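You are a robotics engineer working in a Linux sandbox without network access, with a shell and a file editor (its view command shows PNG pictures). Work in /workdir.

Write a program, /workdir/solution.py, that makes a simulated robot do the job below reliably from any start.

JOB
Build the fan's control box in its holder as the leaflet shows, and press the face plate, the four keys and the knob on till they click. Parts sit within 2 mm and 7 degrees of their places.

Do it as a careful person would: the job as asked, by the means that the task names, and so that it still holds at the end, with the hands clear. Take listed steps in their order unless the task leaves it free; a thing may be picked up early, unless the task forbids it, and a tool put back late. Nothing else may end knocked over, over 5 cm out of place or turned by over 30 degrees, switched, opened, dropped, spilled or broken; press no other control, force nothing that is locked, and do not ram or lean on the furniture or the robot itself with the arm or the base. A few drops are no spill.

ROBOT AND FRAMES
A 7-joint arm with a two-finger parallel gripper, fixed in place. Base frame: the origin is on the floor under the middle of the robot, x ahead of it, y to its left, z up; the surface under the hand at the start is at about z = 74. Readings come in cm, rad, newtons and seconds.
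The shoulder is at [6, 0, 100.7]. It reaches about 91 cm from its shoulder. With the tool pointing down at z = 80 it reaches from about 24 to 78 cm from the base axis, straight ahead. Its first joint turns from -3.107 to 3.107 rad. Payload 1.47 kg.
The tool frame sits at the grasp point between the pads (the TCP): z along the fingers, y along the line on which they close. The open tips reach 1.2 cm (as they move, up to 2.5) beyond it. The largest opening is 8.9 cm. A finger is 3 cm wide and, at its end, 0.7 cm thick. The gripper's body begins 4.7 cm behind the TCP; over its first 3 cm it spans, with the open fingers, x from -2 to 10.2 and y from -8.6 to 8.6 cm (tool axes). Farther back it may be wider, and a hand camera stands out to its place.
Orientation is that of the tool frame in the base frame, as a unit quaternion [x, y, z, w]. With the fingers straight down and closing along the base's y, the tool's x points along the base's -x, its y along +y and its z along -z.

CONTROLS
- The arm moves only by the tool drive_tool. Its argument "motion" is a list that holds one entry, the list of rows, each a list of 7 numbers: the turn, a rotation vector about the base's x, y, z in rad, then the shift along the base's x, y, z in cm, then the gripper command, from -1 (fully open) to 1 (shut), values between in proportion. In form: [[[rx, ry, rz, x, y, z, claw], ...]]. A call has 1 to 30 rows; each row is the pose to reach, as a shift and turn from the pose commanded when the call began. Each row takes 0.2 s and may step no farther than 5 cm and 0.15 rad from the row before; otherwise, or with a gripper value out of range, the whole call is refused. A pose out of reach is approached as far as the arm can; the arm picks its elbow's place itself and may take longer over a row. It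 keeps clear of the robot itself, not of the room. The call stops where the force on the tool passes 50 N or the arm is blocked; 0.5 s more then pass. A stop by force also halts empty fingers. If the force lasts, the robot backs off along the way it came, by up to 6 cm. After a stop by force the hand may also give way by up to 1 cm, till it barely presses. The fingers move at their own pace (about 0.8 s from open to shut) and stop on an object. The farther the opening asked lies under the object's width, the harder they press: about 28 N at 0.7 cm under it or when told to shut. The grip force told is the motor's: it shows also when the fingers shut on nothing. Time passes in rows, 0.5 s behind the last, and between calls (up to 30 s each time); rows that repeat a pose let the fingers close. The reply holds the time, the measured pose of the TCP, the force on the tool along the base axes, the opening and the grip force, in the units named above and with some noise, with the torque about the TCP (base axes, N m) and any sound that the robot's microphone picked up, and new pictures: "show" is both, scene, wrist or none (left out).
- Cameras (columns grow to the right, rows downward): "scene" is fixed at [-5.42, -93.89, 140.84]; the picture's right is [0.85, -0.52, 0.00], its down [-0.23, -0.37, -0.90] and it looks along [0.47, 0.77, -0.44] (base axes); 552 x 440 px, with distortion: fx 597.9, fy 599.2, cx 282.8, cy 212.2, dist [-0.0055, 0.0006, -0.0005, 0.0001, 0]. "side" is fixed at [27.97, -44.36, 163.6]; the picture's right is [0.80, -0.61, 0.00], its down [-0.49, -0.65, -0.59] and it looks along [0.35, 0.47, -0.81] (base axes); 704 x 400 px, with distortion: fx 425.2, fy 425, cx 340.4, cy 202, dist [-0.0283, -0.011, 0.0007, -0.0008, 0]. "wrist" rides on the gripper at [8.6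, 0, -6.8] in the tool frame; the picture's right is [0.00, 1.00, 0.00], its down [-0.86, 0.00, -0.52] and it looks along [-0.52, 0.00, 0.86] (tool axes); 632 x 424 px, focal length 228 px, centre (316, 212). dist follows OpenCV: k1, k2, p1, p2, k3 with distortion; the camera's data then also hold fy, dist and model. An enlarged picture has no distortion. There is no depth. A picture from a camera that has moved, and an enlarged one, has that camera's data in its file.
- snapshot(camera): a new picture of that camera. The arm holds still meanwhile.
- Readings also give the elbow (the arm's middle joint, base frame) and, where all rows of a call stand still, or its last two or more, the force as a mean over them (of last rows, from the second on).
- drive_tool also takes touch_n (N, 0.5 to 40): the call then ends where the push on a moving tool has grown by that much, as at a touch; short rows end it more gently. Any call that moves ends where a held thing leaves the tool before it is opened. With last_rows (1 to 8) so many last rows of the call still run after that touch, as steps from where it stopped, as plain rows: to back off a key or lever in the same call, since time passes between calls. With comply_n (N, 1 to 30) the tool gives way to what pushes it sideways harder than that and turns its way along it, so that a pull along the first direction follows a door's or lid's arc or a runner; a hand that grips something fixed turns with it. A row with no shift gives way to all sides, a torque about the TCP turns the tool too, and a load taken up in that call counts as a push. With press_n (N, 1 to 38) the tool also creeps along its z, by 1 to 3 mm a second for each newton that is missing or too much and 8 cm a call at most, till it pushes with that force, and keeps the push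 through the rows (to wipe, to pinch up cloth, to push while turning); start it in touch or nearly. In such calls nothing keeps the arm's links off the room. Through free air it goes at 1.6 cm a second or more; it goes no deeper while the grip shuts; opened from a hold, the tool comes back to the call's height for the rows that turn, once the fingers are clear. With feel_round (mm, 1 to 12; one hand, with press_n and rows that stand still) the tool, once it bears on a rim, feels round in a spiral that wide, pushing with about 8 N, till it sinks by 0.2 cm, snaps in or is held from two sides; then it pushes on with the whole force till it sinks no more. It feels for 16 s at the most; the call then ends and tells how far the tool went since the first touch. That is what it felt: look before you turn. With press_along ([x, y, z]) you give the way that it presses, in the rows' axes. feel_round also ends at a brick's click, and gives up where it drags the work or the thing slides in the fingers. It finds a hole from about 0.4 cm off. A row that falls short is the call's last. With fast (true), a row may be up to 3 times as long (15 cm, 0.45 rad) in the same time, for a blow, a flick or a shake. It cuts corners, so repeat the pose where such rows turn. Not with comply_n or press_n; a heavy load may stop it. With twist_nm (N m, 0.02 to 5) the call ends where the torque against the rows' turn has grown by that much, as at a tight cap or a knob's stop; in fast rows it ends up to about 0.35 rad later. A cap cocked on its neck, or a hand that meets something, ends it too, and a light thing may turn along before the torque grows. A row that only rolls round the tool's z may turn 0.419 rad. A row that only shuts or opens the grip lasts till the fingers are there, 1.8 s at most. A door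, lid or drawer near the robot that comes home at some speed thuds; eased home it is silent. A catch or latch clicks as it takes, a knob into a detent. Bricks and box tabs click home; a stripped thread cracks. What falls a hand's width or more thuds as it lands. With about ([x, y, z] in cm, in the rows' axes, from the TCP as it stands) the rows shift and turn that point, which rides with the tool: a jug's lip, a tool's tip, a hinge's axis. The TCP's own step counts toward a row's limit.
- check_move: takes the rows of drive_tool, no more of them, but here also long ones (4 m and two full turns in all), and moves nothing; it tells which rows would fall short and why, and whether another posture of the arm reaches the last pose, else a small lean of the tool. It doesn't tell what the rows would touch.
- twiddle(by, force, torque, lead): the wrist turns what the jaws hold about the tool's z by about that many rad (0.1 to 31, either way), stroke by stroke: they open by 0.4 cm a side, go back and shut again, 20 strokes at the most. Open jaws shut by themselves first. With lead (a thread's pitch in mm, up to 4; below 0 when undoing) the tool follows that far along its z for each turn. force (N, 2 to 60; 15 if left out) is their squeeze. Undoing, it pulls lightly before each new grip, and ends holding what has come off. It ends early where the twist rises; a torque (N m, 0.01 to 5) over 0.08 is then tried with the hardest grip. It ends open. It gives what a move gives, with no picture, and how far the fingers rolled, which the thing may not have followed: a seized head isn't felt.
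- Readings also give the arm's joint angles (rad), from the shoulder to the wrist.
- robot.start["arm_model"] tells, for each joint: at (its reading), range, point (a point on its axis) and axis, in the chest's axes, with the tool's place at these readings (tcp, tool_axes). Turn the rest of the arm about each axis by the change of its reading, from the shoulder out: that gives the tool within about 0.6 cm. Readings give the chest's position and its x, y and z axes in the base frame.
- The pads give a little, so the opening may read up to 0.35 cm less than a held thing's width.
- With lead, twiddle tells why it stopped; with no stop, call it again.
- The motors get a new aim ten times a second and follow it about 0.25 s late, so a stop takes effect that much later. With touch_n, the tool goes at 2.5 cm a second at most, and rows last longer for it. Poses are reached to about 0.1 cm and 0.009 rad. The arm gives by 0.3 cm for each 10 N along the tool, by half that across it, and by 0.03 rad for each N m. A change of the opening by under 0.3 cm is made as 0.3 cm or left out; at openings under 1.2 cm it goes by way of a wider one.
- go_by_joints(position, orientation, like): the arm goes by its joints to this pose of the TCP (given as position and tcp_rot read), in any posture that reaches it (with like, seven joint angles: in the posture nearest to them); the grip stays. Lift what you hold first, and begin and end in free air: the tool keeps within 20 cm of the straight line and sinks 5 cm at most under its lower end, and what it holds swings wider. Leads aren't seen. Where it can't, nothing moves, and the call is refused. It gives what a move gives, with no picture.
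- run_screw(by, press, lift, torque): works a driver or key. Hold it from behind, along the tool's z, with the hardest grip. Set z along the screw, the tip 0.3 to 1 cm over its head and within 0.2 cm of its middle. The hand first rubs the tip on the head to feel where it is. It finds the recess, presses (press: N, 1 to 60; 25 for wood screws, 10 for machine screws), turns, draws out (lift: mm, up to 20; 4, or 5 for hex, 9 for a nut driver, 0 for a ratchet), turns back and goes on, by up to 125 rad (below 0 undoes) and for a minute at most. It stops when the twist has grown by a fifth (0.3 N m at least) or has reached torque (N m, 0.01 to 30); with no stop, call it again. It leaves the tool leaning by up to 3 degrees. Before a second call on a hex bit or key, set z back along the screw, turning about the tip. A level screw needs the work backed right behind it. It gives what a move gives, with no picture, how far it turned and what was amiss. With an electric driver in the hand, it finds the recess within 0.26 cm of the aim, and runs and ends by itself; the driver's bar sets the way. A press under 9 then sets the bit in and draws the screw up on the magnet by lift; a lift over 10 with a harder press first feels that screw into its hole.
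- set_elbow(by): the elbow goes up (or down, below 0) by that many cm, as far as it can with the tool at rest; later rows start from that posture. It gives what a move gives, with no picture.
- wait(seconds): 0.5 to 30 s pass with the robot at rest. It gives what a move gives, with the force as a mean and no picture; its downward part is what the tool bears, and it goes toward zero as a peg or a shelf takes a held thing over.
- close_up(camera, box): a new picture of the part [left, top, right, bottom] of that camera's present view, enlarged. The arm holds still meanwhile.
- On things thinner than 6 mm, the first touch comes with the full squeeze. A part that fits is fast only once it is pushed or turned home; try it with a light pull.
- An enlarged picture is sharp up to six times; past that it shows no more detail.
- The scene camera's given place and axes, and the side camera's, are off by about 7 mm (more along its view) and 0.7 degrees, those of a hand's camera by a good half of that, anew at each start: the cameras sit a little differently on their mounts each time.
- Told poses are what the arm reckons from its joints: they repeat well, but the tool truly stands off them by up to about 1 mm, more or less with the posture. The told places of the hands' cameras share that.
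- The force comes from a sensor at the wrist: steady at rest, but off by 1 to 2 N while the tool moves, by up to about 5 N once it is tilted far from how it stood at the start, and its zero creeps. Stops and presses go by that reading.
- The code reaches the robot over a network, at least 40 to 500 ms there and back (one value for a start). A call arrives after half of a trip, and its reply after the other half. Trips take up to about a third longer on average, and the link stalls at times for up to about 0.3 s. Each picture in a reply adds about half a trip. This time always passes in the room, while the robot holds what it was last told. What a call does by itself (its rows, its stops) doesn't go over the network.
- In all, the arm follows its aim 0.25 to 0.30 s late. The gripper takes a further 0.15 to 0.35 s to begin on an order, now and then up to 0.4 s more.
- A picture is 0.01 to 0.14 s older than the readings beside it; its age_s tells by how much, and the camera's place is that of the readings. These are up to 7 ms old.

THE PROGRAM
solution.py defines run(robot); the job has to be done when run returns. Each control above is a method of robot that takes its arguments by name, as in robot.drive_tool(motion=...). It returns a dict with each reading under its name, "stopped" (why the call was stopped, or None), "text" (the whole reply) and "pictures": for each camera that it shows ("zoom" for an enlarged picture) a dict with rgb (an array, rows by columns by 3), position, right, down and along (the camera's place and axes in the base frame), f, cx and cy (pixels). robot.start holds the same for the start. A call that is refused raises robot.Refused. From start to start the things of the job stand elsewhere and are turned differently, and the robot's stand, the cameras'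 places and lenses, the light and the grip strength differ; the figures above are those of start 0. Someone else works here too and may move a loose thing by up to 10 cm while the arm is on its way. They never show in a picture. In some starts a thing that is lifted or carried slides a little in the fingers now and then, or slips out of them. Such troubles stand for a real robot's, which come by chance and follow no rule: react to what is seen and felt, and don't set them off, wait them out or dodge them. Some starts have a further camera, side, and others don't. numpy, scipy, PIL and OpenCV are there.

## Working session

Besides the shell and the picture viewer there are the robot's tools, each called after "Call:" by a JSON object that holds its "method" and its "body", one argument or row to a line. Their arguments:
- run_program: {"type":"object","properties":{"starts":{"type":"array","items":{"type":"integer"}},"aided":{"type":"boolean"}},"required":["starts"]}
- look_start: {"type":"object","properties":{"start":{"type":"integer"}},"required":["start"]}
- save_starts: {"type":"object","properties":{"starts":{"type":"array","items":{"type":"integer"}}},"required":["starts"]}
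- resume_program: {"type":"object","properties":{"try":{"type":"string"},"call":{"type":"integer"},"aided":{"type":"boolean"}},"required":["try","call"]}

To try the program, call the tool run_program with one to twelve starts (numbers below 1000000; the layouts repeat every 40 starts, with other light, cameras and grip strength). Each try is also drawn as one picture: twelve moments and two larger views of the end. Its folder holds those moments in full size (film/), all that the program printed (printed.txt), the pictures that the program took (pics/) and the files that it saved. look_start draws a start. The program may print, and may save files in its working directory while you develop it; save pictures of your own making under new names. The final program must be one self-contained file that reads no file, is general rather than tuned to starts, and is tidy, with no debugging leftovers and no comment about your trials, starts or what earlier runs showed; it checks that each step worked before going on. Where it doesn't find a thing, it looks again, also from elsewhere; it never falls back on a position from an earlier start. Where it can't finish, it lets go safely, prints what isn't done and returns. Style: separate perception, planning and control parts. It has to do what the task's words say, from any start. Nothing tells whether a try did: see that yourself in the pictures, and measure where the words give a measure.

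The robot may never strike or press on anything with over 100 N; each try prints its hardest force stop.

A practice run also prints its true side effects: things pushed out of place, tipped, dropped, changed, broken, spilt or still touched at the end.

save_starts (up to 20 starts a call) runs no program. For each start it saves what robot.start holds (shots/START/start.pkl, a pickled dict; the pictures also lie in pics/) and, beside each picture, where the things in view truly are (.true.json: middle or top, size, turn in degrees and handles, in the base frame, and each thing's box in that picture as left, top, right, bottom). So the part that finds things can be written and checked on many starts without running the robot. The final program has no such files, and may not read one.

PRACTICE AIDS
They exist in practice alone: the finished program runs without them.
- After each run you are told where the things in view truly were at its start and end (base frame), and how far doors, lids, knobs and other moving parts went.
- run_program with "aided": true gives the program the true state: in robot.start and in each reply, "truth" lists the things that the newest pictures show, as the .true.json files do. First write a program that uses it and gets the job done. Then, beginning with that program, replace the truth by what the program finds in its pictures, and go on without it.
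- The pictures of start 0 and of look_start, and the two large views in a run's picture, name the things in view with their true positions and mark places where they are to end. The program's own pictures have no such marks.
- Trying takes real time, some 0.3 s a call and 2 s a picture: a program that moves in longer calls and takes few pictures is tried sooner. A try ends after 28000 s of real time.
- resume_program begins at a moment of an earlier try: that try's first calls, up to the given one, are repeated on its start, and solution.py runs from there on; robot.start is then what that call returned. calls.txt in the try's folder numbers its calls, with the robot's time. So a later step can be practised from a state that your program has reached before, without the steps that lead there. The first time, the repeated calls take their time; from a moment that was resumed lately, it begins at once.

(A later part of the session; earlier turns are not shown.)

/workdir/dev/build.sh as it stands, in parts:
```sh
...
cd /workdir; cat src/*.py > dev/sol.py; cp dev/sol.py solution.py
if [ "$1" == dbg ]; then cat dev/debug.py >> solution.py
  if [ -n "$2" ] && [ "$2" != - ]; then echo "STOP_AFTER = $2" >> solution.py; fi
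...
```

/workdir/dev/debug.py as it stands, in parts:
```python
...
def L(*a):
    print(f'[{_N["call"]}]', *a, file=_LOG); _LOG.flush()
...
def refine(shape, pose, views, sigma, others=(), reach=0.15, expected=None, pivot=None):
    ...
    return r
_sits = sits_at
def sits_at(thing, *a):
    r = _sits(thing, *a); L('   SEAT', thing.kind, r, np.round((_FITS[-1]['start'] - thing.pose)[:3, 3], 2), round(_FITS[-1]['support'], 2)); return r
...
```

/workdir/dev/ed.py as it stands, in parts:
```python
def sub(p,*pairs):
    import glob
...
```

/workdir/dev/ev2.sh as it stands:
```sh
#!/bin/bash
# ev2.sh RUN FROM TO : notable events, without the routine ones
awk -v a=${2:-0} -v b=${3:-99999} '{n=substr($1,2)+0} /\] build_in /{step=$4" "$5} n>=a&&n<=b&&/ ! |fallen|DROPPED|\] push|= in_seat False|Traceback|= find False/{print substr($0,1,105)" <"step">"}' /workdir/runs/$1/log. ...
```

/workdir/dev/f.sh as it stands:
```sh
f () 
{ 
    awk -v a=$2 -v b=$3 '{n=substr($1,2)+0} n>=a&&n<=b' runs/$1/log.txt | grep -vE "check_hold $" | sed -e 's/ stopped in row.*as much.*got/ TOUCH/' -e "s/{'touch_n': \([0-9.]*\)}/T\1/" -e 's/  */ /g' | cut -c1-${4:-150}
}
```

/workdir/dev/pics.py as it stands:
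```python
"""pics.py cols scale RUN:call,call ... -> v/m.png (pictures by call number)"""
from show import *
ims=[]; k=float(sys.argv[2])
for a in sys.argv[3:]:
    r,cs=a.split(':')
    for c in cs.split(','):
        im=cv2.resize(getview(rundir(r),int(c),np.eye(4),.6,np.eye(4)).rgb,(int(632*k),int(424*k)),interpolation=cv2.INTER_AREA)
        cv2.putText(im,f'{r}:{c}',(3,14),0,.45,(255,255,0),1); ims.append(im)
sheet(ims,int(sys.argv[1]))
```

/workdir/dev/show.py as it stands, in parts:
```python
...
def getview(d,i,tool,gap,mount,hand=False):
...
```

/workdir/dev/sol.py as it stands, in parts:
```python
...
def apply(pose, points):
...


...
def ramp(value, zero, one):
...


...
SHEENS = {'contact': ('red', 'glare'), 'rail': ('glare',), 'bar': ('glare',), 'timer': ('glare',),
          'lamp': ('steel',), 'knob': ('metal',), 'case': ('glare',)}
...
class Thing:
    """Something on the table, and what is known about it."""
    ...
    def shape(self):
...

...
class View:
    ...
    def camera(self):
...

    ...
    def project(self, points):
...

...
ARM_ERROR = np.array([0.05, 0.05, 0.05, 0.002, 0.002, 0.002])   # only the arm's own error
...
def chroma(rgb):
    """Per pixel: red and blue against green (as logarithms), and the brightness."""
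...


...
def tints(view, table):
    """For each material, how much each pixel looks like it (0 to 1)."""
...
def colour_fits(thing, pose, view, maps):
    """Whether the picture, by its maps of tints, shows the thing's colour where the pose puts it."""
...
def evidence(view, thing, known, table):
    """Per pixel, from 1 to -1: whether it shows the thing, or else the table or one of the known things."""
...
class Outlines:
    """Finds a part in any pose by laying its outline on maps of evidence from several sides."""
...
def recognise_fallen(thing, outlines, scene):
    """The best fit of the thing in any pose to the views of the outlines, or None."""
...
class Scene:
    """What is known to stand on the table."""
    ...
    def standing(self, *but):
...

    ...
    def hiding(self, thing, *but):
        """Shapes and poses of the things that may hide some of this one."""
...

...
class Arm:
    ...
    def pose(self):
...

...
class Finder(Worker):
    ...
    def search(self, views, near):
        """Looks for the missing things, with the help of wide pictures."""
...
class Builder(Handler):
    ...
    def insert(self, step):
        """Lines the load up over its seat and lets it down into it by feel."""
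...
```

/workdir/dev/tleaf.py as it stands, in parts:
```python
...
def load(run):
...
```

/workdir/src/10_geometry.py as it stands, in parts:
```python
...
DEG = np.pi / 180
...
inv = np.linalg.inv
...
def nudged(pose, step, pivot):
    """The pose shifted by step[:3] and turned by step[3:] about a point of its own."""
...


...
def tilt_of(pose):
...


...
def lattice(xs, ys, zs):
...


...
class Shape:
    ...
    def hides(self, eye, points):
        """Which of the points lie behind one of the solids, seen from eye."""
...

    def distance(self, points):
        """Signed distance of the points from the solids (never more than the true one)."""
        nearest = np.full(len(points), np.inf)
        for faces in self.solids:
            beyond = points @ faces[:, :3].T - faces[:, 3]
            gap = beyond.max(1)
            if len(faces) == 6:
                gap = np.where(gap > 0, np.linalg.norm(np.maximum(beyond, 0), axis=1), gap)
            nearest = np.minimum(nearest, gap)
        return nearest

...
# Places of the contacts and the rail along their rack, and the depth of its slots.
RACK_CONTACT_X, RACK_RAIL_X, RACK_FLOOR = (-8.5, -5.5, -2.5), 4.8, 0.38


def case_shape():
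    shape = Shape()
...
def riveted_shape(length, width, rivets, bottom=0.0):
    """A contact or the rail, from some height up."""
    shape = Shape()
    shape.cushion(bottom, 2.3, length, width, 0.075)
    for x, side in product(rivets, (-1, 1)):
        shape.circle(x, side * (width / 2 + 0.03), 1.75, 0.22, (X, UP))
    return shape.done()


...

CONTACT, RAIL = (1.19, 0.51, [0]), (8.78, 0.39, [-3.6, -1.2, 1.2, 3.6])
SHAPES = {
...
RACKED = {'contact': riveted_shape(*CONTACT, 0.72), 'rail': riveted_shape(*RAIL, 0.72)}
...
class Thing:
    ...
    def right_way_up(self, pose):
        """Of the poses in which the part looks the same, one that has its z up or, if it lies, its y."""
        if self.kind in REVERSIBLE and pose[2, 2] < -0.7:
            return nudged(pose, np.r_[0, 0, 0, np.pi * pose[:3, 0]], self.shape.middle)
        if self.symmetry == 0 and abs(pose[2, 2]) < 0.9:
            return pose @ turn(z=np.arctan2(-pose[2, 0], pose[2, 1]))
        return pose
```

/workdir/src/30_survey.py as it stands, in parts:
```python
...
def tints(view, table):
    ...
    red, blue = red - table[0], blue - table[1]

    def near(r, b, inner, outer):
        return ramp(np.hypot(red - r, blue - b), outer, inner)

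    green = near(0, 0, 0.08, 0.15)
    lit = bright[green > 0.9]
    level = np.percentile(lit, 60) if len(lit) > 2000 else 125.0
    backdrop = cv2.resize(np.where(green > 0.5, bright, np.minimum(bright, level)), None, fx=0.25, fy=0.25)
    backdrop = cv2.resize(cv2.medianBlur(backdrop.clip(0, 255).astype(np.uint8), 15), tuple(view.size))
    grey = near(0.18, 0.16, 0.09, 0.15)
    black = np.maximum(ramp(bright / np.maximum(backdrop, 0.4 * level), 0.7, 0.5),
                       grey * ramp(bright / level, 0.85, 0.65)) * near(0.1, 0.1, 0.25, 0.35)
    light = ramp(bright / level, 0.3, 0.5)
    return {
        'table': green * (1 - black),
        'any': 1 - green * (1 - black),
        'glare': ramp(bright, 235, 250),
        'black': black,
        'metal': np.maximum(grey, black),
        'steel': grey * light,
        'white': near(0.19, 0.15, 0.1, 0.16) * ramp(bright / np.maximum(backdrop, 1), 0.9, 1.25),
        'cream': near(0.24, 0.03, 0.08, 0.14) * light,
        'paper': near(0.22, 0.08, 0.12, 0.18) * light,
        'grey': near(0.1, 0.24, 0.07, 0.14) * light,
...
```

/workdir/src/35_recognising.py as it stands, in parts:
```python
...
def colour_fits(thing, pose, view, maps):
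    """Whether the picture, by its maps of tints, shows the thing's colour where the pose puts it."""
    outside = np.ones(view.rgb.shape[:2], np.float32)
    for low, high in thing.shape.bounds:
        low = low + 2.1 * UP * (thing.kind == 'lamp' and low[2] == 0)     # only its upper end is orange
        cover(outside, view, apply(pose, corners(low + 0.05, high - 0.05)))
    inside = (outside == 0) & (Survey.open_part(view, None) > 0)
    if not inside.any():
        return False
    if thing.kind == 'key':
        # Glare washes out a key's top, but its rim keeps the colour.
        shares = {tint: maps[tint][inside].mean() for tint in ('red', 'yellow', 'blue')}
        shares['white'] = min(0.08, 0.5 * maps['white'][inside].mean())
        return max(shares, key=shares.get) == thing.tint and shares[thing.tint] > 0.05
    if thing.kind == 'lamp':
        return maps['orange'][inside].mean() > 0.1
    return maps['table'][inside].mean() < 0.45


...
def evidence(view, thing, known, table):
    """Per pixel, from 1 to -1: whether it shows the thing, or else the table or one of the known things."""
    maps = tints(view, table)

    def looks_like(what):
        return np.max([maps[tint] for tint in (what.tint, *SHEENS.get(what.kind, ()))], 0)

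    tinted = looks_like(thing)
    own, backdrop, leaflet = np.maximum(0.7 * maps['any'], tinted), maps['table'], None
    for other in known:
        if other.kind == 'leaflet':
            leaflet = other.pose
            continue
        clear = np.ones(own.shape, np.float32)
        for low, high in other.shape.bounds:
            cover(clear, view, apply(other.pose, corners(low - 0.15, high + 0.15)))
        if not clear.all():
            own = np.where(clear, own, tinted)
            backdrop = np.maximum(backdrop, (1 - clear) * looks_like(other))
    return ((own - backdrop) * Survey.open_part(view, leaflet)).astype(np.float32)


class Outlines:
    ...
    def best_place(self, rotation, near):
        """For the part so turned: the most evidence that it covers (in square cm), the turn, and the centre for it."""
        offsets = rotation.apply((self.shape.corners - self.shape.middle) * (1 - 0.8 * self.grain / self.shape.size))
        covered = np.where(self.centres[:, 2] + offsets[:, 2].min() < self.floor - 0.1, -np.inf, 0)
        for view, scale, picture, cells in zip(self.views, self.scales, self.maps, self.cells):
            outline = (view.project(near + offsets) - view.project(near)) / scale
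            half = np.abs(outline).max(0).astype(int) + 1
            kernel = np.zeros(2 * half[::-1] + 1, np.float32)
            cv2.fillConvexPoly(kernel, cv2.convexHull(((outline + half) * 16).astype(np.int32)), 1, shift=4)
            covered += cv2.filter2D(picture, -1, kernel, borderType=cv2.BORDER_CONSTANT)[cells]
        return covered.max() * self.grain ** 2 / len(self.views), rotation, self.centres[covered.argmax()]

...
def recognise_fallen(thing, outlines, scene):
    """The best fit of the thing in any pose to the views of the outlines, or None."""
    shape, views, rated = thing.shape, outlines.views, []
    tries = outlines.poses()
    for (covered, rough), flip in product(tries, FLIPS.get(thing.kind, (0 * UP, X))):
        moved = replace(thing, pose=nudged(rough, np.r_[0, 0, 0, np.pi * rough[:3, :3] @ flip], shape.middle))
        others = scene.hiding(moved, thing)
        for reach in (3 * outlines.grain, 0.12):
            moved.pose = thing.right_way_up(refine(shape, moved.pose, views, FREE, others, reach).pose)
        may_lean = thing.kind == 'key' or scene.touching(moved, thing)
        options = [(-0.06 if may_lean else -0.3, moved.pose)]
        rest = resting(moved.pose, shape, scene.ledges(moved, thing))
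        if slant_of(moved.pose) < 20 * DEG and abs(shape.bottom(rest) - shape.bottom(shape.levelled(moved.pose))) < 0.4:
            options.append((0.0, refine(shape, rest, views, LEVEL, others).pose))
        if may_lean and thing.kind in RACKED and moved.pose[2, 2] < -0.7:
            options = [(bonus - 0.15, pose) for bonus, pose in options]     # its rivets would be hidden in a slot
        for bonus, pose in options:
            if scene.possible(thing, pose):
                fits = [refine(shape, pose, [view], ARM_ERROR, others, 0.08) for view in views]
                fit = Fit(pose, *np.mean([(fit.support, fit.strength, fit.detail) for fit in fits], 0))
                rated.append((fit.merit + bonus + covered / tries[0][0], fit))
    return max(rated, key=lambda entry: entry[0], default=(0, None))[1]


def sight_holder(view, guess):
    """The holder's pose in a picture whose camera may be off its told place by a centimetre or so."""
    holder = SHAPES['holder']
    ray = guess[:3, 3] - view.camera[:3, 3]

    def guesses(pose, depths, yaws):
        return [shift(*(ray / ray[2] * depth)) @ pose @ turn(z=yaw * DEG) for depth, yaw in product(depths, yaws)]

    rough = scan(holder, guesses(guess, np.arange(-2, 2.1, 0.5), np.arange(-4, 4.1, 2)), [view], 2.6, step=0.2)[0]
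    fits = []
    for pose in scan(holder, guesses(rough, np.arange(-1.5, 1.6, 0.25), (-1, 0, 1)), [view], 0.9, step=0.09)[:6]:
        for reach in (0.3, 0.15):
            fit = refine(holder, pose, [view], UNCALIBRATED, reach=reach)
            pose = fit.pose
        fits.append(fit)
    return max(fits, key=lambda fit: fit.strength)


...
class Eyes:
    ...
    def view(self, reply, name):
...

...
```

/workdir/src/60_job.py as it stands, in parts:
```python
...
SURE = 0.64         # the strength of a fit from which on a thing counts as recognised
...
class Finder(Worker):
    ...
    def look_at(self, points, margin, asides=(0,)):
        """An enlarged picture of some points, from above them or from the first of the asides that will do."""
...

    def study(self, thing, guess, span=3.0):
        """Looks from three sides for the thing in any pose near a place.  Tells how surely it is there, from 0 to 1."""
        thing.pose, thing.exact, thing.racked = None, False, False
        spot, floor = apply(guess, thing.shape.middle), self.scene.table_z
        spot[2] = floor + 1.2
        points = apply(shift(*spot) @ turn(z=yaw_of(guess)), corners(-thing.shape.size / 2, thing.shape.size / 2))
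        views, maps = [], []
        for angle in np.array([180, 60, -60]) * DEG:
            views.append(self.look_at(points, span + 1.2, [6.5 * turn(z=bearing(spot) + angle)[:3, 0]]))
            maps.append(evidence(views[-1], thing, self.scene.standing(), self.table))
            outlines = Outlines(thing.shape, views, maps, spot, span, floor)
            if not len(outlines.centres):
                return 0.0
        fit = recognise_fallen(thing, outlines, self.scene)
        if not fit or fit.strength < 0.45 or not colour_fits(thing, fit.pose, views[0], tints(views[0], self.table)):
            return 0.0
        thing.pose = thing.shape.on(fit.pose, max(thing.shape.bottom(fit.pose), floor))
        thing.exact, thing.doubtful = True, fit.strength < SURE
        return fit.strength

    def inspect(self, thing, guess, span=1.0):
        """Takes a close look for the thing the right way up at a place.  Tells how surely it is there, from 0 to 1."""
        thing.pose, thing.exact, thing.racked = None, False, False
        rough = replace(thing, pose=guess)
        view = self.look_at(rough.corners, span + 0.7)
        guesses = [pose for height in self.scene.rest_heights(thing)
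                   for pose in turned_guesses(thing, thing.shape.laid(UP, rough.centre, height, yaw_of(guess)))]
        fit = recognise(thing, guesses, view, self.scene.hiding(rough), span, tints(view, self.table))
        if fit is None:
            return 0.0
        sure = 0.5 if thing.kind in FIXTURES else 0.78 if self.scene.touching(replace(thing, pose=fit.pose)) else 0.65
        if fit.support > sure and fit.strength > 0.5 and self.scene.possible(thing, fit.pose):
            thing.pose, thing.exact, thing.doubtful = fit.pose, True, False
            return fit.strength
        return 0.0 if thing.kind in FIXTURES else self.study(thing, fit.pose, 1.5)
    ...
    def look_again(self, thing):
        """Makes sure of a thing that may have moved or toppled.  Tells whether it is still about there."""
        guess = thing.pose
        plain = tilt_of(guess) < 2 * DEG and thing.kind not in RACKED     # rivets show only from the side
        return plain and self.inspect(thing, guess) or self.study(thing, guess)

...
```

View /workdir/v/m.png

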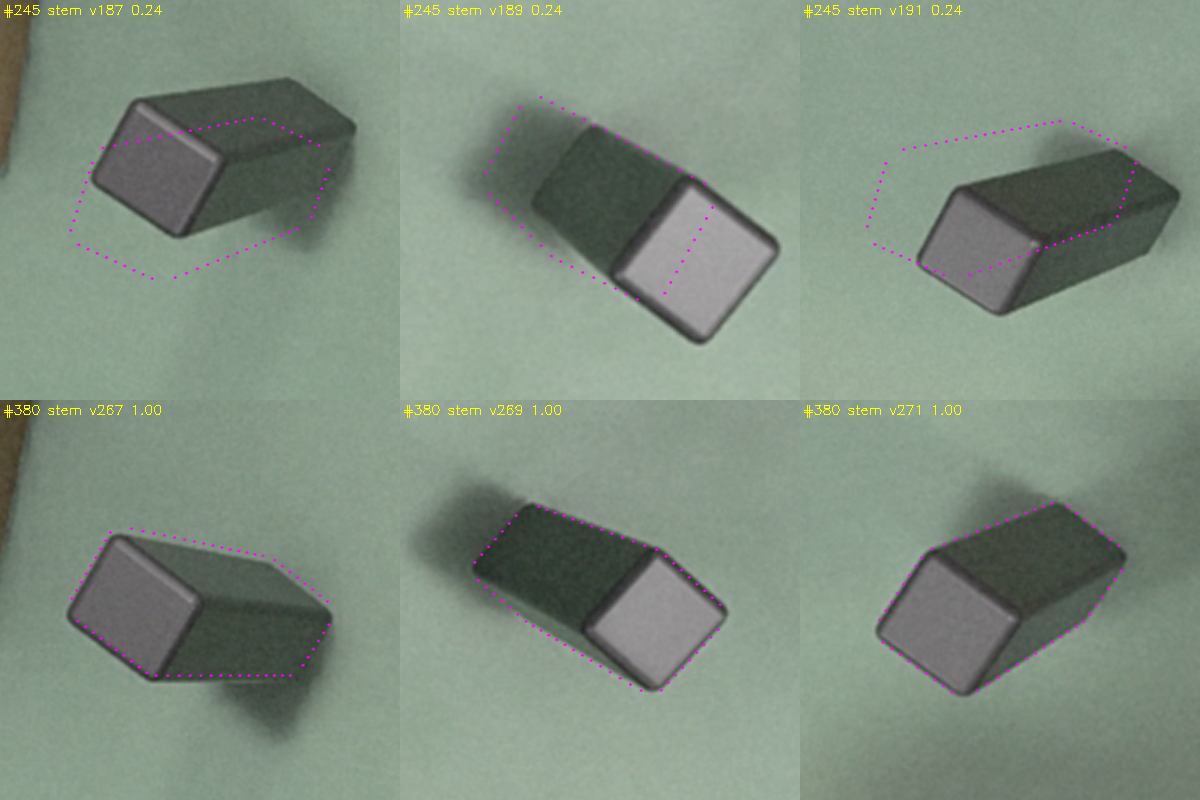

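```bash
cd /workdir; python3 - <<'E'
import sys; sys.path.insert(0,'dev')
from ed import *
sub('src/30_survey.py', """    backdrop = cv2.resize(np.where(green > 0.5, bright, np.minimum(bright, level)), None, fx=0.25, fy=0.25)
""", """    shrink = 57 / view.f    # the backdrop is taken over the same angle at any enlargement
    backdrop = cv2.resize(np.where(green > 0.5, bright, np.minimum(bright, level)), None, fx=shrink, fy=shrink)
""",
"""        'any': 1""", """        'bare': green * ramp(bright / np.maximum(backdrop, 1), 0.68, 0.88),     # neither shaded nor mirrored
        'any': 1""")
sub('src/35_recognising.py', "return maps['table'][inside].mean() < 0.45", "return maps['bare'][inside].mean() < 0.45",
"tinted), maps['table'], None", "tinted), maps['bare'], None")
E
dev/build.sh; cat dev/tfall.py; python3 dev/tfall.py 030_start17:3:stem/black:187,189,191 030_start17:3:stem/black:193,195,197 030_start17:4:stem/black:267,269,271;  dev/ev2.sh 030_start9 300 520
```

```text
"""tfall.py RUN:state:kind[/tint]:call,call[,call] ... -> general pose finder on saved views"""
from show import *
import time
np.set_printoptions(suppress=True,precision=2,linewidth=200)
ims=[]
for a in sys.argv[1:]:
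    r,k,kind,cs=a.split(':'); d=rundir(r); st=pickle.load(open(f'{d}/state{int(k):02d}.pkl','rb'))
    sc=Scene(st['z']); sc.things=[Thing(**t) for t in st['things']]
    for t in sc.things:
        if 'rack' in t.kind: t.tint='wood'
    F=pickle.load(open(d+'/fits.pkl','rb')); info={v[0]:v for f in F for v in f['views']}
    V=[getview(d,*info[int(c)]) for c in cs.split(',')]
    ray=V[0].camera[:3,:3]@np.r_[(V[0].size/2-V[0].centre)/V[0].f,1]; spot=V[0].camera[:3,3]+ray*(st['z']+1-V[0].camera[2,3])/ray[2]
    kind,_,tint=kind.partition('/')
    c=[t for t in sc.things if t.kind==kind and not t.built_in and (not tint or t.tint==tint)]
    thing=min(c,key=lambda t: np.linalg.norm(t.centre-spot) if t.pose is not None else 0); thing.pose=None; thing.racked=False
    t0=time.time(); maps=[evidence(v,thing,sc.standing(thing),st['table']) for v in V]
    o=Outlines(thing.shape,V,maps,spot,3.0,st['z']); fit=recognise_fallen(thing,o,sc)
    print(a,len(o.centres),f'{time.time()-t0:.0f}s',fit and (apply(fit.pose,thing.shape.middle),fit.pose[2,:3],round(fit.support,2),round(fit.strength,2)))
    for v,m in zip(V,maps):
        if fit:
            thing.pose=fit.pose; ims.append(overlay(v,thing.shape,fit.pose,sc.hiding(thing),260,a,pad=40,gain=.7))
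        else: ims.append(cv2.resize(v.rgb,(260,260)))
    ims.append(np.dstack([cv2.resize(((maps[0]+1)*127).astype('u1'),(260,260))]*3))
sheet(ims,6 if len(V)==2 else 4)
030_start17:3:stem/black:187,189,191 9387 14s (array([48.11, 17.25, 75.92]), array([-0.,  0.,  1.]), np.float64(0.98), np.float64(0.98))
030_start17:3:stem/black:193,195,197 8915 12s (array([48.14, 17.25, 75.92]), array([0., 0., 1.]), np.float64(0.93), np.float64(0.93))
030_start17:4:stem/black:267,269,271 9021 12s (array([48.17, 17.21, 75.93]), array([ 0., -0.,  1.]), np.float64(0.96), np.float64(0.95))
[377] DROPPED 5 [51.73, -1.18, 84.74] <contact x-1.8>
[394] fallen None [390, 392, 394] <contact x-1.8>
[400] #885 contact c[ 58.8 -10. 75.5] up[0. 1. 0.] s0.23 true[-3. 2.9 -0.3] tilt 0 <contact x-1.8>
[406] fallen None [402, 404, 406] <contact x-1.8>
[412] #960 contact c[67.5 1.9 75.7] up[1. 0. 0.] s0.41 true[-13.2 5.5 0.8] tilt 0 <contact x-1.8>
[418] #1003 contact c[ 58.6 -16.5 75.5] up[ 0. -1. 0.] s0.15 true[-0.1 1.5 -0. ] tilt 0 <contact x-1.8>
[424] fallen None [420, 422, 424] <contact x-1.8>
[430] fallen None [426, 428, 430] <contact x-1.8>
[430] = find False <contact x-1.8>
[483] #1119 contact c[58.8 -9.9 75.5] up[-0. -1. 0.] s0.23 true[-3. 2.8 -0.3] tilt 0 <contact x-4.2>
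[491] fallen None [487, 489, 491] <contact x-4.2>
[503] fallen None [499, 501, 503] <contact x-4.2>
[509] fallen None [505, 507, 509] <contact x-4.2>
[515] #1242 contact c[ 59.4 -17.1 75.8] up[ 1. -0. -0.] s0.25 true[-0.9 -5.2 -0.3] tilt 0 <contact x-4.2>
[515] = find False <contact x-4.2>
[515] ! build_in Stuck the contact was not found <contact x-4.2>
```

```bash
cd /workdir; . dev/f.sh; f 030_start9 377 515 100 | grep -E "\] study|find|search|overview|look_again"| head -24; python3 dev/pics.py 3 0.8 030_start9:382,396,398
```

```text
[384] search 
[384] find contact 
[384] study contact (52.975,-1.251,80.977|-89.68 t-0.6,-1.7)
[388] study contact (40.000,5.750,74.150|0.00)
[394] study contact (56.000,-7.000,74.150|90.00)
[400] study contact (42.000,6.250,74.150|90.00)
[406] study contact (66.500,2.750,74.150|15.00)
[412] study contact (58.69,-14.94,74.74| up[1. 0. 0.] z[ 0.71 -0.71 0. ])
[418] study contact (59.00,-18.35,74.74| up[1. 0. 0.] z[-0. -1. 0.])
[424] study contact (58.500,-22.750,74.150|90.00)
[430] = find False
[454] overview
[472] = overview 
[472] search 
[472] find contact 
[472] study contact (52.975,-1.251,80.977|-89.68 t-0.6,-1.7)
[477] study contact (56.000,-7.000,74.150|90.00)
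[483] study contact (84.65,30.25,74.74| up[1. 0. 0.] z[-1. 0. 0.])
[485] study contact (39.75,6.60,74.40| up[0. 1. 0.] z[0. 1. 0.])
[491] study contact (78.50,15.40,74.74| up[1. 0. 0.] z[-0. -1. 0.])
[493] study contact (55.30,9.61,74.74| up[1. 0. 0.] z[-0.26 -0.97 0. ])
[497] study contact (39.250,8.250,74.150|0.00)
[503] study contact (58.750,-22.250,74.150|90.00)
[509] study contact (58.500,-19.750,74.150|90.00)
```

View /workdir/v/m.png

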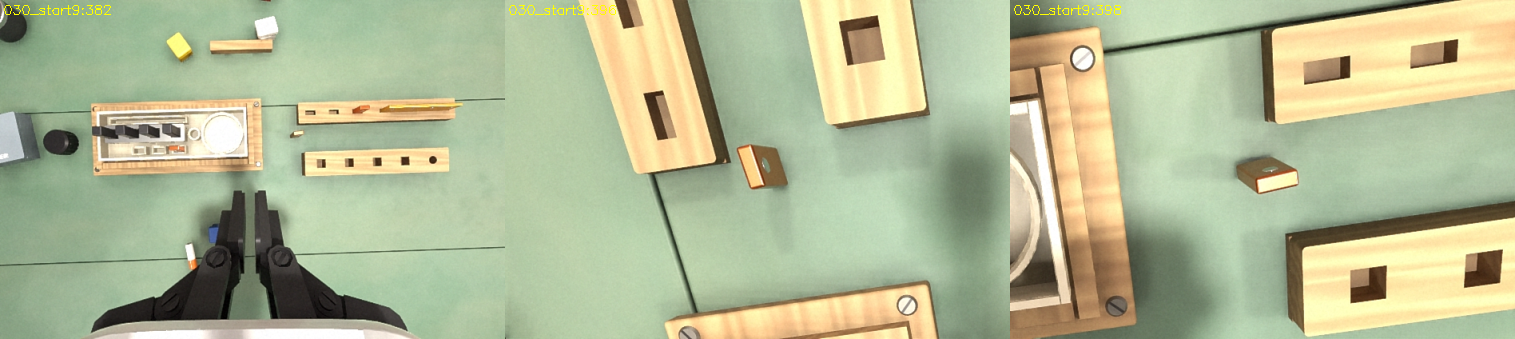

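```bash
cd /workdir; python3 dev/tfall.py 030_start9:7:contact:396,398,400; cp v/m.png v/a.png; python3 - <<'E'
import sys; sys.path.insert(0,'dev')
from ed import *
sub('src/35_recognising.py', """    def looks_like(what):
        return np.max([maps[tint] for tint in (what.tint, *SHEENS.get(what.kind, ()))], 0)
""", """    def looks_like(what, *also):
        return np.max([maps[tint] for tint in (what.tint, *SHEENS.get(what.kind, ()), *also)], 0)
""", "(1 - clear) * looks_like(other))", "(1 - clear) * looks_like(other, 'glare'))",
"""            half = np.abs(outline).max(0).astype(int) + 1
            kernel = np.zeros(2 * half[::-1] + 1, np.float32)
            cv2.fillConvexPoly(kernel, cv2.convexHull(((outline + half) * 16).astype(np.int32)), 1, shift=4)
""", """            half = np.abs(outline).max(0).astype(int) + 5
            kernel = np.zeros(2 * half[::-1] + 1, np.float32)
            cv2.fillConvexPoly(kernel, cv2.convexHull(((outline + half) * 16).astype(np.int32)), 1, shift=4)
            band = cv2.dilate(kernel, np.ones((9, 9))) - cv2.dilate(kernel, np.ones((3, 3)))
            kernel -= 0.4 * band * kernel.sum() / band.sum()    # more of the same round it speaks against it
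""")
E
dev/build.sh; python3 dev/tfall.py 030_start9:7:contact:396,398,400; python3 -c "
import cv2,numpy as np; cv2.imwrite('v/m.png',np.vstack([cv2.imread('v/a.png'),cv2.imread('v/m.png')]))"
```

```text
030_start9:7:contact:396,398,400 18167 10s (array([ 58.82, -10.27,  75.5 ]), array([-0., -1.,  0.]), np.float64(0.23), np.float64(0.16))
030_start9:7:contact:396,398,400 2723 11s (array([55.94, -7.11, 75.25]), array([-0.,  0.,  1.]), np.float64(0.84), np.float64(0.83))
```

View /workdir/v/m.png

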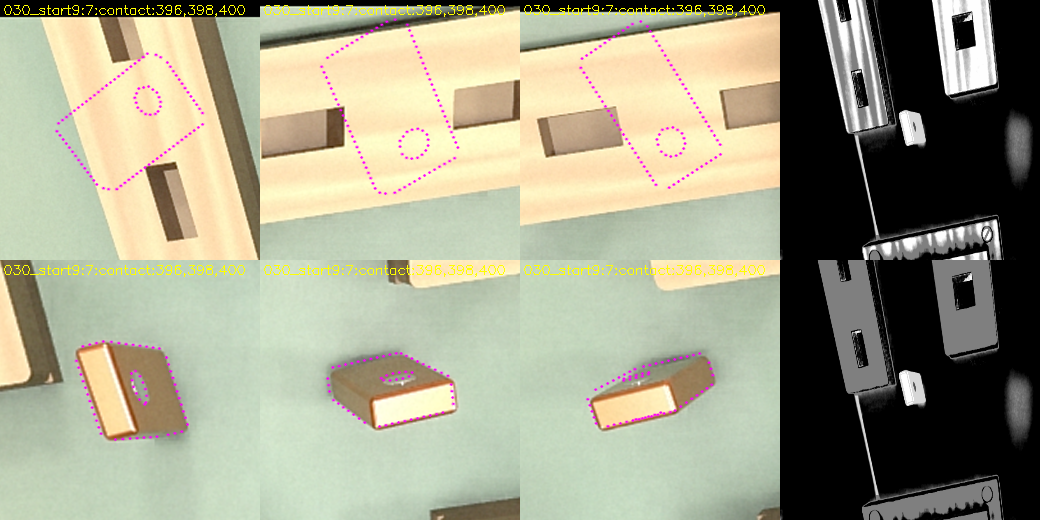

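```bash
cd /workdir; nproc; free -g | head -2; cat > dev/treg.py <<'E'
"""treg.py RUNPREFIX... : rerun the general finder on all saved studies; prints those that differ from the old result/truth"""
from show import *
import re,glob,multiprocessing as mp
cv2.setNumThreads(1)
np.set_printoptions(suppress=True,precision=2,linewidth=200)
def cases(d):
    F=pickle.load(open(d+'/fits.pkl','rb')); info={v[0]:v for f in F for v in f['views']}; k=None; out=[]
    for l in open(d+'/log.txt'):
        if m:=re.search(r'STATE (\d+)',l): k=int(m[1])
        if m:=re.search(r'\] study ([a-z ]+) \(',l): name=m[1]
        m=re.search(r'fit#(\d+) fallen ([a-z ]+) c\[(.*?)\] up\[(.*?)\] s([\d.]+)(?: true\[(.*?)\])?',l)
        if m and k is not None:
            c=np.array(m[3].split(),float); t=c+np.array(m[6].split(),float) if m[6] else None
            out.append((d,k,m[2],F[int(m[1])]['views'],c,np.array(m[4].split(),float),float(m[5]),t,m[1]))
    return out
def one(a):
    d,k,name,views,c,up,s,t,n=a; st=pickle.load(open(f'{d}/state{k:02d}.pkl','rb'))
    sc=Scene(st['z']); sc.things=[Thing(**t) for t in st['things']]
    V=[getview(d,*v) for v in views]
    ray=V[0].camera[:3,:3]@np.r_[(V[0].size/2-V[0].centre)/V[0].f,1]; spot=V[0].camera[:3,3]+ray*(st['z']+1.2-V[0].camera[2,3])/ray[2]
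    cs=[x for x in sc.things if x.name==name and not x.built_in]
    if not cs: return
    thing=min(cs,key=lambda t: np.linalg.norm(t.centre-spot) if t.pose is not None else 0); thing.pose=None; thing.racked=False
    for o in cs:
        if o.pose is not None and np.linalg.norm(o.centre-c)<1: o.pose=None
    maps=[evidence(v,thing,sc.standing(thing),st['table']) for v in V]
    o=Outlines(thing.shape,V,maps,spot,3.0,st['z']); fit=recognise_fallen(thing,o,sc)
    ok=fit and fit.strength>=.45 and colour_fits(thing,fit.pose,V[0],tints(V[0],st['table']))
    c2=apply(fit.pose,thing.shape.middle) if fit else np.zeros(3); up2=fit.pose[2,:3] if fit else np.zeros(3)
    same=ok and np.linalg.norm(c2-c)<.3 and (name in('stem','bar') or abs(up2[2]-up[2])<.3)
    if same and s>=.45 or not ok and s<.45 and (t is None or np.linalg.norm(t-spot)>3.5): return ''
    return f"{d.split('/')[-1]} #{n} v{views[0][0]} {name} old {c} up{up} s{s} | new {np.round(c2,1)} up{up2} s{fit.strength if fit else 0:.2f} ok={bool(ok)} | true {t}"
if __name__=='__main__':
    A=[c for p in sys.argv[1:] for d in sorted(glob.glob(f'/workdir/runs/{p}*')) for c in cases(d)]
    seen=[]; B=[]
    for a in A:
        if not any(a[0]==b[0] and a[2]==b[2] and np.linalg.norm(a[4]-b[4])<.3 for b in B): B.append(a)
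    with mp.Pool(int(os.environ.get('J',4))) as p: R=p.map(one,B,1)
    print(len(B),'cases',sum(r=='' for r in R),'same'); print('\n'.join(r for r in R if r))
E
sed -i 's/^import re,glob/import os,re,glob/' dev/treg.py; (OMP_NUM_THREADS=1 OPENBLAS_NUM_THREADS=1 J=$(nproc) python3 dev/treg.py 029 030 > /tmp/reg.txt 2>&1 &) ; dev/ev2.sh 030_start7 600 1370 | tail -42
```

```text
2
               total        used        free      shared  buff/cache   available
Mem:               3           0           3           0           0           3
[604] #854 white key c[71.4 4.4 74.7] up[ 0. -0. 1.] s0.93 true[0. 0.1 0.1] tilt 2 <contact x0.6>
[616] #940 contact c[62.5 -5.6 74.5] up[-1. -0. 0.] s0.84 true[-0. 0. 0.1] tilt 90 <contact x0.6>
[687] #1068 contact c[68.5 -9. 74.5] up[1. 0. 0.] s0.89 true[0. 0.1 0.1] tilt 90 <contact x-4.2>
[715] #1182 contact c[68.3 -8.8 75.1] up[-0. 0. 1.] s0.89 true[0.1 0.1 0.1] tilt 0 <contact x-4.2>
[727] DROPPED 16 [51.07, 12.24, 84.74] <contact x-4.2>
[740] #1287 contact c[52.2 10.5 74.6] up[ 1. 0. -0.] s0.90 true[0. 0. 0.] tilt 90 <contact x-4.2>
[769] #1401 contact c[52.2 13.1 75.1] up[0. 0. 1.] s0.88 true[ 0. 0.1 -0. ] tilt 0 <contact x-4.2>
[804] DROPPED 3 [64.26, -14.47, 84.61] <rail x-3.0>
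[819] #1514 lamp c[ 67. -19.5 74.4] up[-0. 1. -0.] s0.23 true[ 5.2 10.1 0.1] tilt 90 <rail x-3.0>
[825] #1611 rail c[ 66.3 -22. 74.2] up[0. 1. 0.] s0.74 true[0.1 0. 0. ] tilt 90 <rail x-3.0>
[831] #1702 lamp c[72.2 -9.4 74.5] up[-0. 1. 0.] s0.79 true[-0. 0. 0.] tilt 90 <rail x-3.0>
[831] push rail 0.0 (66.002,-27.352,76.913|177.43 t-5.1,-14.1) (66.790,-12.973,76.913|177.43 t-5.1,-14.1) <rail x-3.0>
[845] #1770 rail c[69.3 -8.8 74.2] up[ 0. 1. -0.] s0.76 true[ 0. 0. -0.] tilt 90 <rail x-3.0>
[871] #1881 rail c[ 52.3 -13.3 78.3] up[ 1. -0. 0.] s0.86 true[0. 0. 0.1] tilt 90 <rail x-3.0>
[897] #1981 rail c[ 52.1 -13.4 75.1] up[ 0. 0. -1.] s0.89 true[-0. 0.1 0. ] tilt 0 <rail x-3.0>
[923] #2095 rail c[ 52.2 -13.3 78.4] up[1. 0. 0.] s0.87 true[0. 0. 0.] tilt 90 <rail x-3.0>
[947] #2184 rail c[ 52.1 -13.4 75. ] up[ 0. -0. -1.] s0.86 true[-0. 0.1 0.1] tilt 0 <rail x-3.0>
[973] #2295 rail c[ 52.1 -13.4 78.3] up[ 1. -0. 0.] s0.87 true[-0. -0. 0.1] tilt 90 <rail x-3.0>
[999] #2409 rail c[ 52.1 -13.2 75. ] up[ 0. -0. -1.] s0.90 true[-0. 0.1 0.1] tilt 0 <rail x-3.0>
[1025] #2519 rail c[ 52. -13.3 78.3] up[1. 0. 0.] s0.84 true[0.1 0.1 0.1] tilt 90 <rail x-3.0>
[1049] #2619 rail c[ 52.1 -13.2 75. ] up[ 0. 0. -1.] s0.88 true[-0. 0. 0.1] tilt 0 <rail x-3.0>
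[1075] #2694 rail c[ 52.1 -13.3 78.4] up[ 1. -0. 0.] s0.84 true[-0. -0. 0.] tilt 90 <rail x-3.0>
[1101] #2801 rail c[ 52.1 -13.3 75. ] up[ 0. 0. -1.] s0.85 true[0.1 0.1 0.1] tilt 0 <rail x-3.0>
[1127] #2912 rail c[ 52.1 -13.3 78.4] up[1. 0. 0.] s0.84 true[-0. 0. 0.] tilt 90 <rail x-3.0>
[1138] ! set_down Slipped it slipped out of the fingers <rail x-3.0>
[1154] #3029 rail c[ 52. -13.2 78.3] up[ 1. -0. 0.] s0.85 true[0. 0. 0.1] tilt 90 <rail x-3.0>
[1178] #3136 rail c[ 52.1 -13.2 75.1] up[-0. -0. -1.] s0.90 true[-0. 0.1 0. ] tilt 0 <rail x-3.0>
[1204] #3236 rail c[ 49.1 -13.4 74.1] up[-0. 1. 0.] s0.26 true[-2. 0. 0.1] tilt 90 <rail x-3.0>
[1204] ! set_down Setback the rail did not stay where it was put <rail x-3.0>
[1217] #3313 rail c[ 49.1 -13.4 74.1] up[ 0. -1. -0.] s0.26 true[-2. 0. 0.1] tilt 90 <rail x-3.0>
[1223] #3413 rail c[ 47.1 -13.4 74.1] up[-0. -1. 0.] s0.74 true[0. 0. 0.1] tilt 90 <rail x-3.0>
[1251] #3495 rail c[ 43.2 -12.6 74.1] up[ 0. -1. 0.] s0.27 true[-2.5 1.5 0.1] tilt 90 <rail x-3.0>
[1251] ! set_down Setback the rail did not stay where it was put <rail x-3.0>
[1268] #3576 red key c[ 39.6 -10.5 74.7] up[ 0. -0. 1.] s0.28 true[-1.7 5.9 0. ] tilt 0 <rail x-3.0>
[1278] #3666 rail c[ 40.7 -11.1 74.1] up[ 0. -1. 0.] s0.76 true[-0. -0. 0.1] tilt 90 <rail x-3.0>
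[1284] #3748 red key c[37.9 -4.6 74.7] up[-0. 0. 1.] s0.81 true[ 0. 0. -0.] tilt 0 <rail x-3.0>
[1292] ! pick Setback the rail is not where it was <rail x-3.0>
[1311] #3821 rail c[44. -8.2 76. ] up[ 0.03 -0.36 0.93] s0.37 true[ 0.6 0.7 -1.8] tilt 90 <rail x-3.0>
[1317] #3894 rail c[44.5 -7.5 74.1] up[ 0. -1. -0.] s0.75 true[0.1 0. 0.1] tilt 90 <rail x-3.0>
[1345] #4001 rail c[44.2 -8.1 78.3] up[1. 0. 0.] s0.81 true[ 0. -0. 0.1] tilt 90 <rail x-3.0>
[1368] #4096 rail c[44.1 -8.1 75. ] up[0. 0. 1.] s0.79 true[0. 0. 0.1] tilt 0 <rail x-3.0>
[1368] ! build_in Stuck the rail is not where it was <rail x-3.0>
```

```bash
cd /workdir; python3 dev/show.py 030_start7 1981:0 1981:1 1981:2 4096:0 4096:1 4096:2
```

```text
(no output)
```

View /workdir/v/m.png

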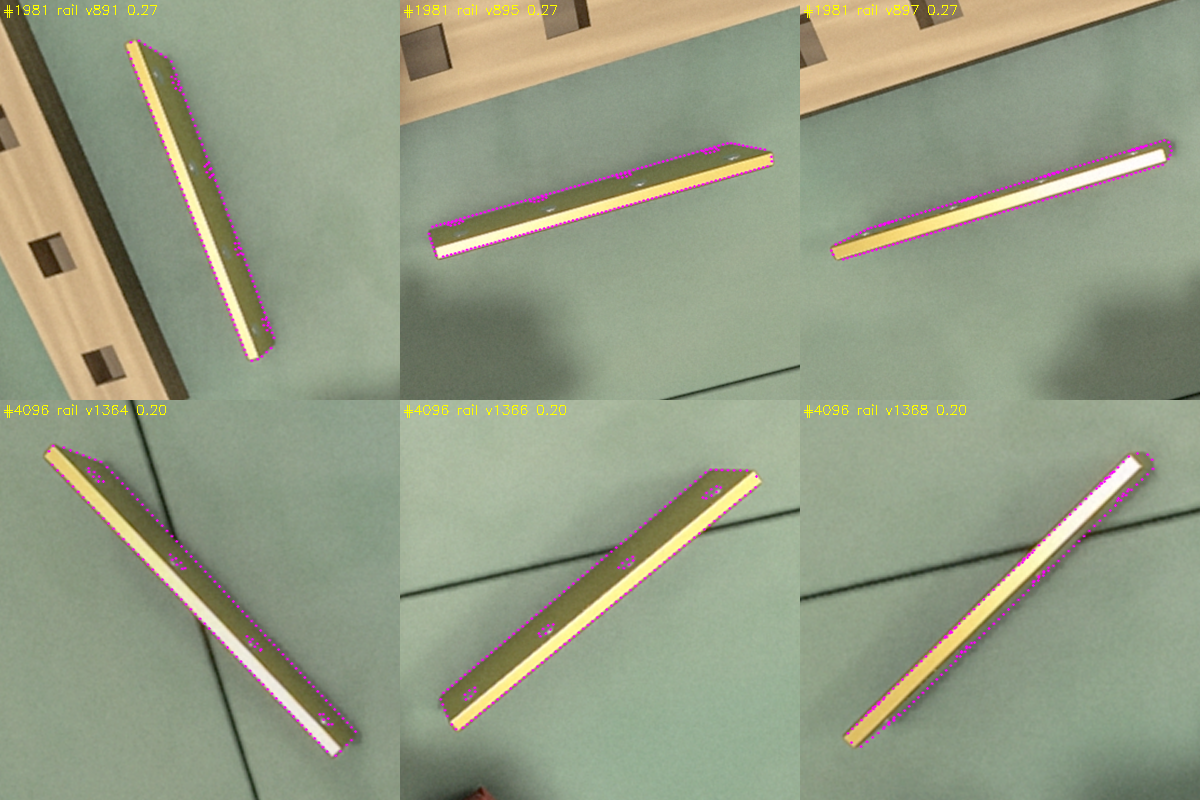

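```bash
cd /workdir; python3 - <<'E'
import sys; sys.path.insert(0,'dev')
from ed import *
sub('src/35_recognising.py', """        if may_lean and thing.kind in RACKED and moved.pose[2, 2] < -0.7:
            options = [(bonus - 0.15, pose) for bonus, pose in options]     # its rivets would be hidden in a slot
""", "",
"""        moved = replace(thing, pose=nudged(rough, np.r_[0, 0, 0, np.pi * rough[:3, :3] @ flip], shape.middle))
""", """        moved = replace(thing, pose=shape.flipped(rough, flip))
""",
"def sight_holder(", '''def rivet_evidence(thing, view, others):
    """How much more silvery a picture is where the pose puts the rivets than where they would be the other way up."""
    pose, eye = refine(thing.shape, thing.pose, [view], ARM_ERROR, others, 0.1).pose, view.camera[:3, 3]
    red, blue, _ = chroma(view.rgb)
    face, around = np.sign(apply(inv(pose), eye)[1]) * thing.shape.high[1], np.array([-0.08, 0, 0.08])
    silver = []
    for height in (RIVET_Z, thing.shape.middle[2], thing.shape.size[2] - RIVET_Z):
        points = apply(pose, lattice(np.add.outer(RIVETS[thing.kind], around).ravel(), [face], height + around))
        for other, where in [(view.hand, view.tool), *others]:
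            points = points[~other.hides(apply(inv(where), eye), apply(inv(where), points))]
        columns, rows = np.clip(view.project(points), 0, view.size - 1).astype(int).T
        silver.append((blue - red)[rows, columns].mean() if len(points) else np.nan)
    here, there = np.nan_to_num(np.array(silver[::2]) - silver[1], nan=0.2)     # a hidden place may or may not have them
    return here - there


def sight_holder(''')
sub('src/10_geometry.py', """    def distance(self""", '''    def flipped(self, pose, axis=X):
        """The pose after half a turn about one of the shape's axes through its middle."""
        return nudged(pose, np.r_[0, 0, 0, np.pi * pose[:3, :3] @ axis], self.middle)

    def distance(self''',
"            return nudged(pose, np.r_[0, 0, 0, np.pi * pose[:3, 0]], self.shape.middle)\n", "            return self.shape.flipped(pose)\n",
"RACK_CONTACT_X, RACK_RAIL_X, RACK_FLOOR = (-8.5, -5.5, -2.5), 4.8, 0.38\n",
"""RACK_CONTACT_X, RACK_RAIL_X, RACK_FLOOR = (-8.5, -5.5, -2.5), 4.8, 0.38
# Places of the rivets along the contacts and the rail, and their height.
RIVETS, RIVET_Z = {'contact': [0], 'rail': [-3.6, -1.2, 1.2, 3.6]}, 1.75
""", "(width / 2 + 0.03), 1.75, 0.22", "(width / 2 + 0.03), RIVET_Z, 0.22",
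"CONTACT, RAIL = (1.19, 0.51, [0]), (8.78, 0.39, [-3.6, -1.2, 1.2, 3.6])", "CONTACT, RAIL = (1.19, 0.51, RIVETS['contact']), (8.78, 0.39, RIVETS['rail'])")
sub('src/60_job.py', """        thing.exact, thing.doubtful = True, fit.strength < SURE
        return fit.strength
""", '''        thing.exact, thing.doubtful = True, fit.strength < SURE
        if thing.kind in RIVETS:
            self.tell_way_up(thing)
        return fit.strength

    def tell_way_up(self, thing):
        """Looks at both faces of a contact or the rail to see at which edge its rivets are."""
        if thing.pose[2, 2] < -0.7:
            thing.pose = thing.shape.flipped(thing.pose)
        facing, seen = thing.pose[:3, 1] * (1, 1, 0), 0.0
        for side in (1, -1):
            with suppress(Setback):
                view = self.look_at(thing.corners, 1.0, [side * 14 * facing, side * 10 * facing])
                seen += rivet_evidence(thing, view, self.scene.hiding(thing))
        if seen < -0.12:
            thing.pose = thing.shape.flipped(thing.pose)
''',
"""        plain = tilt_of(guess) < 2 * DEG and thing.kind not in RACKED     # rivets show only from the side
""", """        plain = tilt_of(guess) < 2 * DEG and thing.kind not in RIVETS     # these show only from the side
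""")
sub('dev/debug.py', "_sits = sits_at\n", """_riv = rivet_evidence
def rivet_evidence(thing, view, others):
    r = _riv(thing, view, others); L('   RIVETS', thing.kind, view.id, np.round(thing.pose[2, :3], 1), round(r, 2)); return r
_sits = sits_at
""")
E
grep -n "'study'\|_QUIET" dev/debug.py | head -3; . dev/f.sh; dev/ev2.sh 030_start18 900 1200 | head -14;  dev/ev2.sh 030_start18 1650 1950 | head -14
```

```text
136:_QUIET = ('__init__', 'travel', 'follow_route', 'seat', 'sight', 'check_hold', 'locate_base', 'look_at', 'advance', 'release', 'leads', 'views_round')
138:    for _n in [n for n, f in vars(_c).items() if callable(f) and n not in _QUIET and not isinstance(f, staticmethod)]: _wrap(_c, _n)
[952] DROPPED 8 [50.94, -23.44, 83.58] <key x0.6>
[967] #1875 blue key c[ 47.7 -25.1 76.8] up[-0.11 -0.95 0.28] s0.35 true[-7.7 -8.7 -2.1] ti <key x0.6>
[973] #1940 blue key c[ 46.7 -25.6 75.2] up[ 0. -0.93 0.36] s0.77 true[-6.7 -8.2 -0.5] ti <key x0.6>
[985] ! pick Setback the blue key is not where it was <key x0.6>
[998] #2019 blue key c[ 46.8 -25.7 75.2] up[-0. -0.93 0.36] s0.79 true[-6.8 -8.1 -0.5] ti <key x0.6>
[1010] ! pick Setback the blue key is not where it was <key x0.6>
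[1023] #2086 blue key c[ 46.8 -25.7 75.2] up[-0. 0.93 0.36] s0.75 true[-6.8 -8.1 -0.5] t <key x0.6>
[1029] #2162 blue key c[ 46.7 -25.7 75.2] up[-0. 0.93 0.36] s0.81 true[-6.7 -8.1 -0.5] t <key x0.6>
[1041] ! pick Setback the blue key is not where it was <key x0.6>
[1056] #2225 blue key c[ 46.7 -25.6 75.2] up[0. 0.93 0.36] s0.78 true[-6.7 -8.2 -0.5] tilt <key x0.6>
[1062] #2298 blue key c[ 46.8 -25.6 75.2] up[-0. 0.93 0.36] s0.78 true[-6.8 -8.2 -0.5] t <key x0.6>
[1080] ! pick Setback the blue key is not where it was <key x0.6>
[1093] #2376 blue key c[ 46.7 -25.6 75.2] up[ 0. -0.93 0.36] s0.80 true[-6.7 -8.2 -0.5] t <key x0.6>
[1099] #2455 blue key c[ 46.8 -25.6 75.2] up[ 0. -0.93 0.36] s0.77 true[-6.8 -8.2 -0.5] t <key x0.6>
[1717] DROPPED 8 [64.72, -21.69, 83.87] <key x-6.6>
[1730] #4811 blue key c[ 46.8 -25.6 75.2] up[-0. 0.93 0.36] s0.78 true[19.7 -0.3 0. ] t <key x-6.6>
[1736] #4879 blue key c[ 46.7 -25.6 75.2] up[ 0. -0.94 0.35] s0.81 true[19.8 -0.3 0. ] t <key x-6.6>
[1742] #4970 blue key c[ 66.4 -26. 74.8] up[ 0. -0. -1.] s0.82 true[0.1 0.1 0.4] tilt 160 <key x-6.6>
[1752] #5043 blue key c[ 46.8 -25.6 75.2] up[0.01 0.94 0.33] s0.82 true[19.7 -0.3 -0. ] tilt <key x-6.6>
[1758] #5140 red key c[ 66. -24.8 76.1] up[-1. -0. 0.] s0.19 true[ 0.5 -1.1 -0.9] tilt 160 <key x-6.6>
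[1764] #5215 red key c[ 66.4 -26. 74.8] up[-0. 0. -1.] s0.82 true[0.1 0.1 0.4] tilt 160 <key x-6.6>
[1788] #5310 red key c[ 56.9 -37. 74.8] up[ 0. 0. -1.] s0.80 true[ 0.1 0. -0. ] tilt 180 <key x-6.6>
[1812] #5402 red key c[ 57. -37. 75.2] up[ 0. -0.94 0.35] s0.85 true[ 0. -0. -0.] tilt <key x-6.6>
[1822] ! pick Setback the red key is not where it was <key x-6.6>
[1835] #5474 red key c[ 57. -37. 75.2] up[ 0.01 -0.94 0.35] s0.84 true[ 0. -0. -0.] tilt <key x-6.6>
[1847] ! pick Setback the red key is not where it was <key x-6.6>
[1860] #5545 red key c[ 57. -37. 75.2] up[ 0.01 -0.93 0.36] s0.81 true[ 0. -0. 0.] tilt <key x-6.6>
[1868] ! pick Setback the red key is not where it was <key x-6.6>
```

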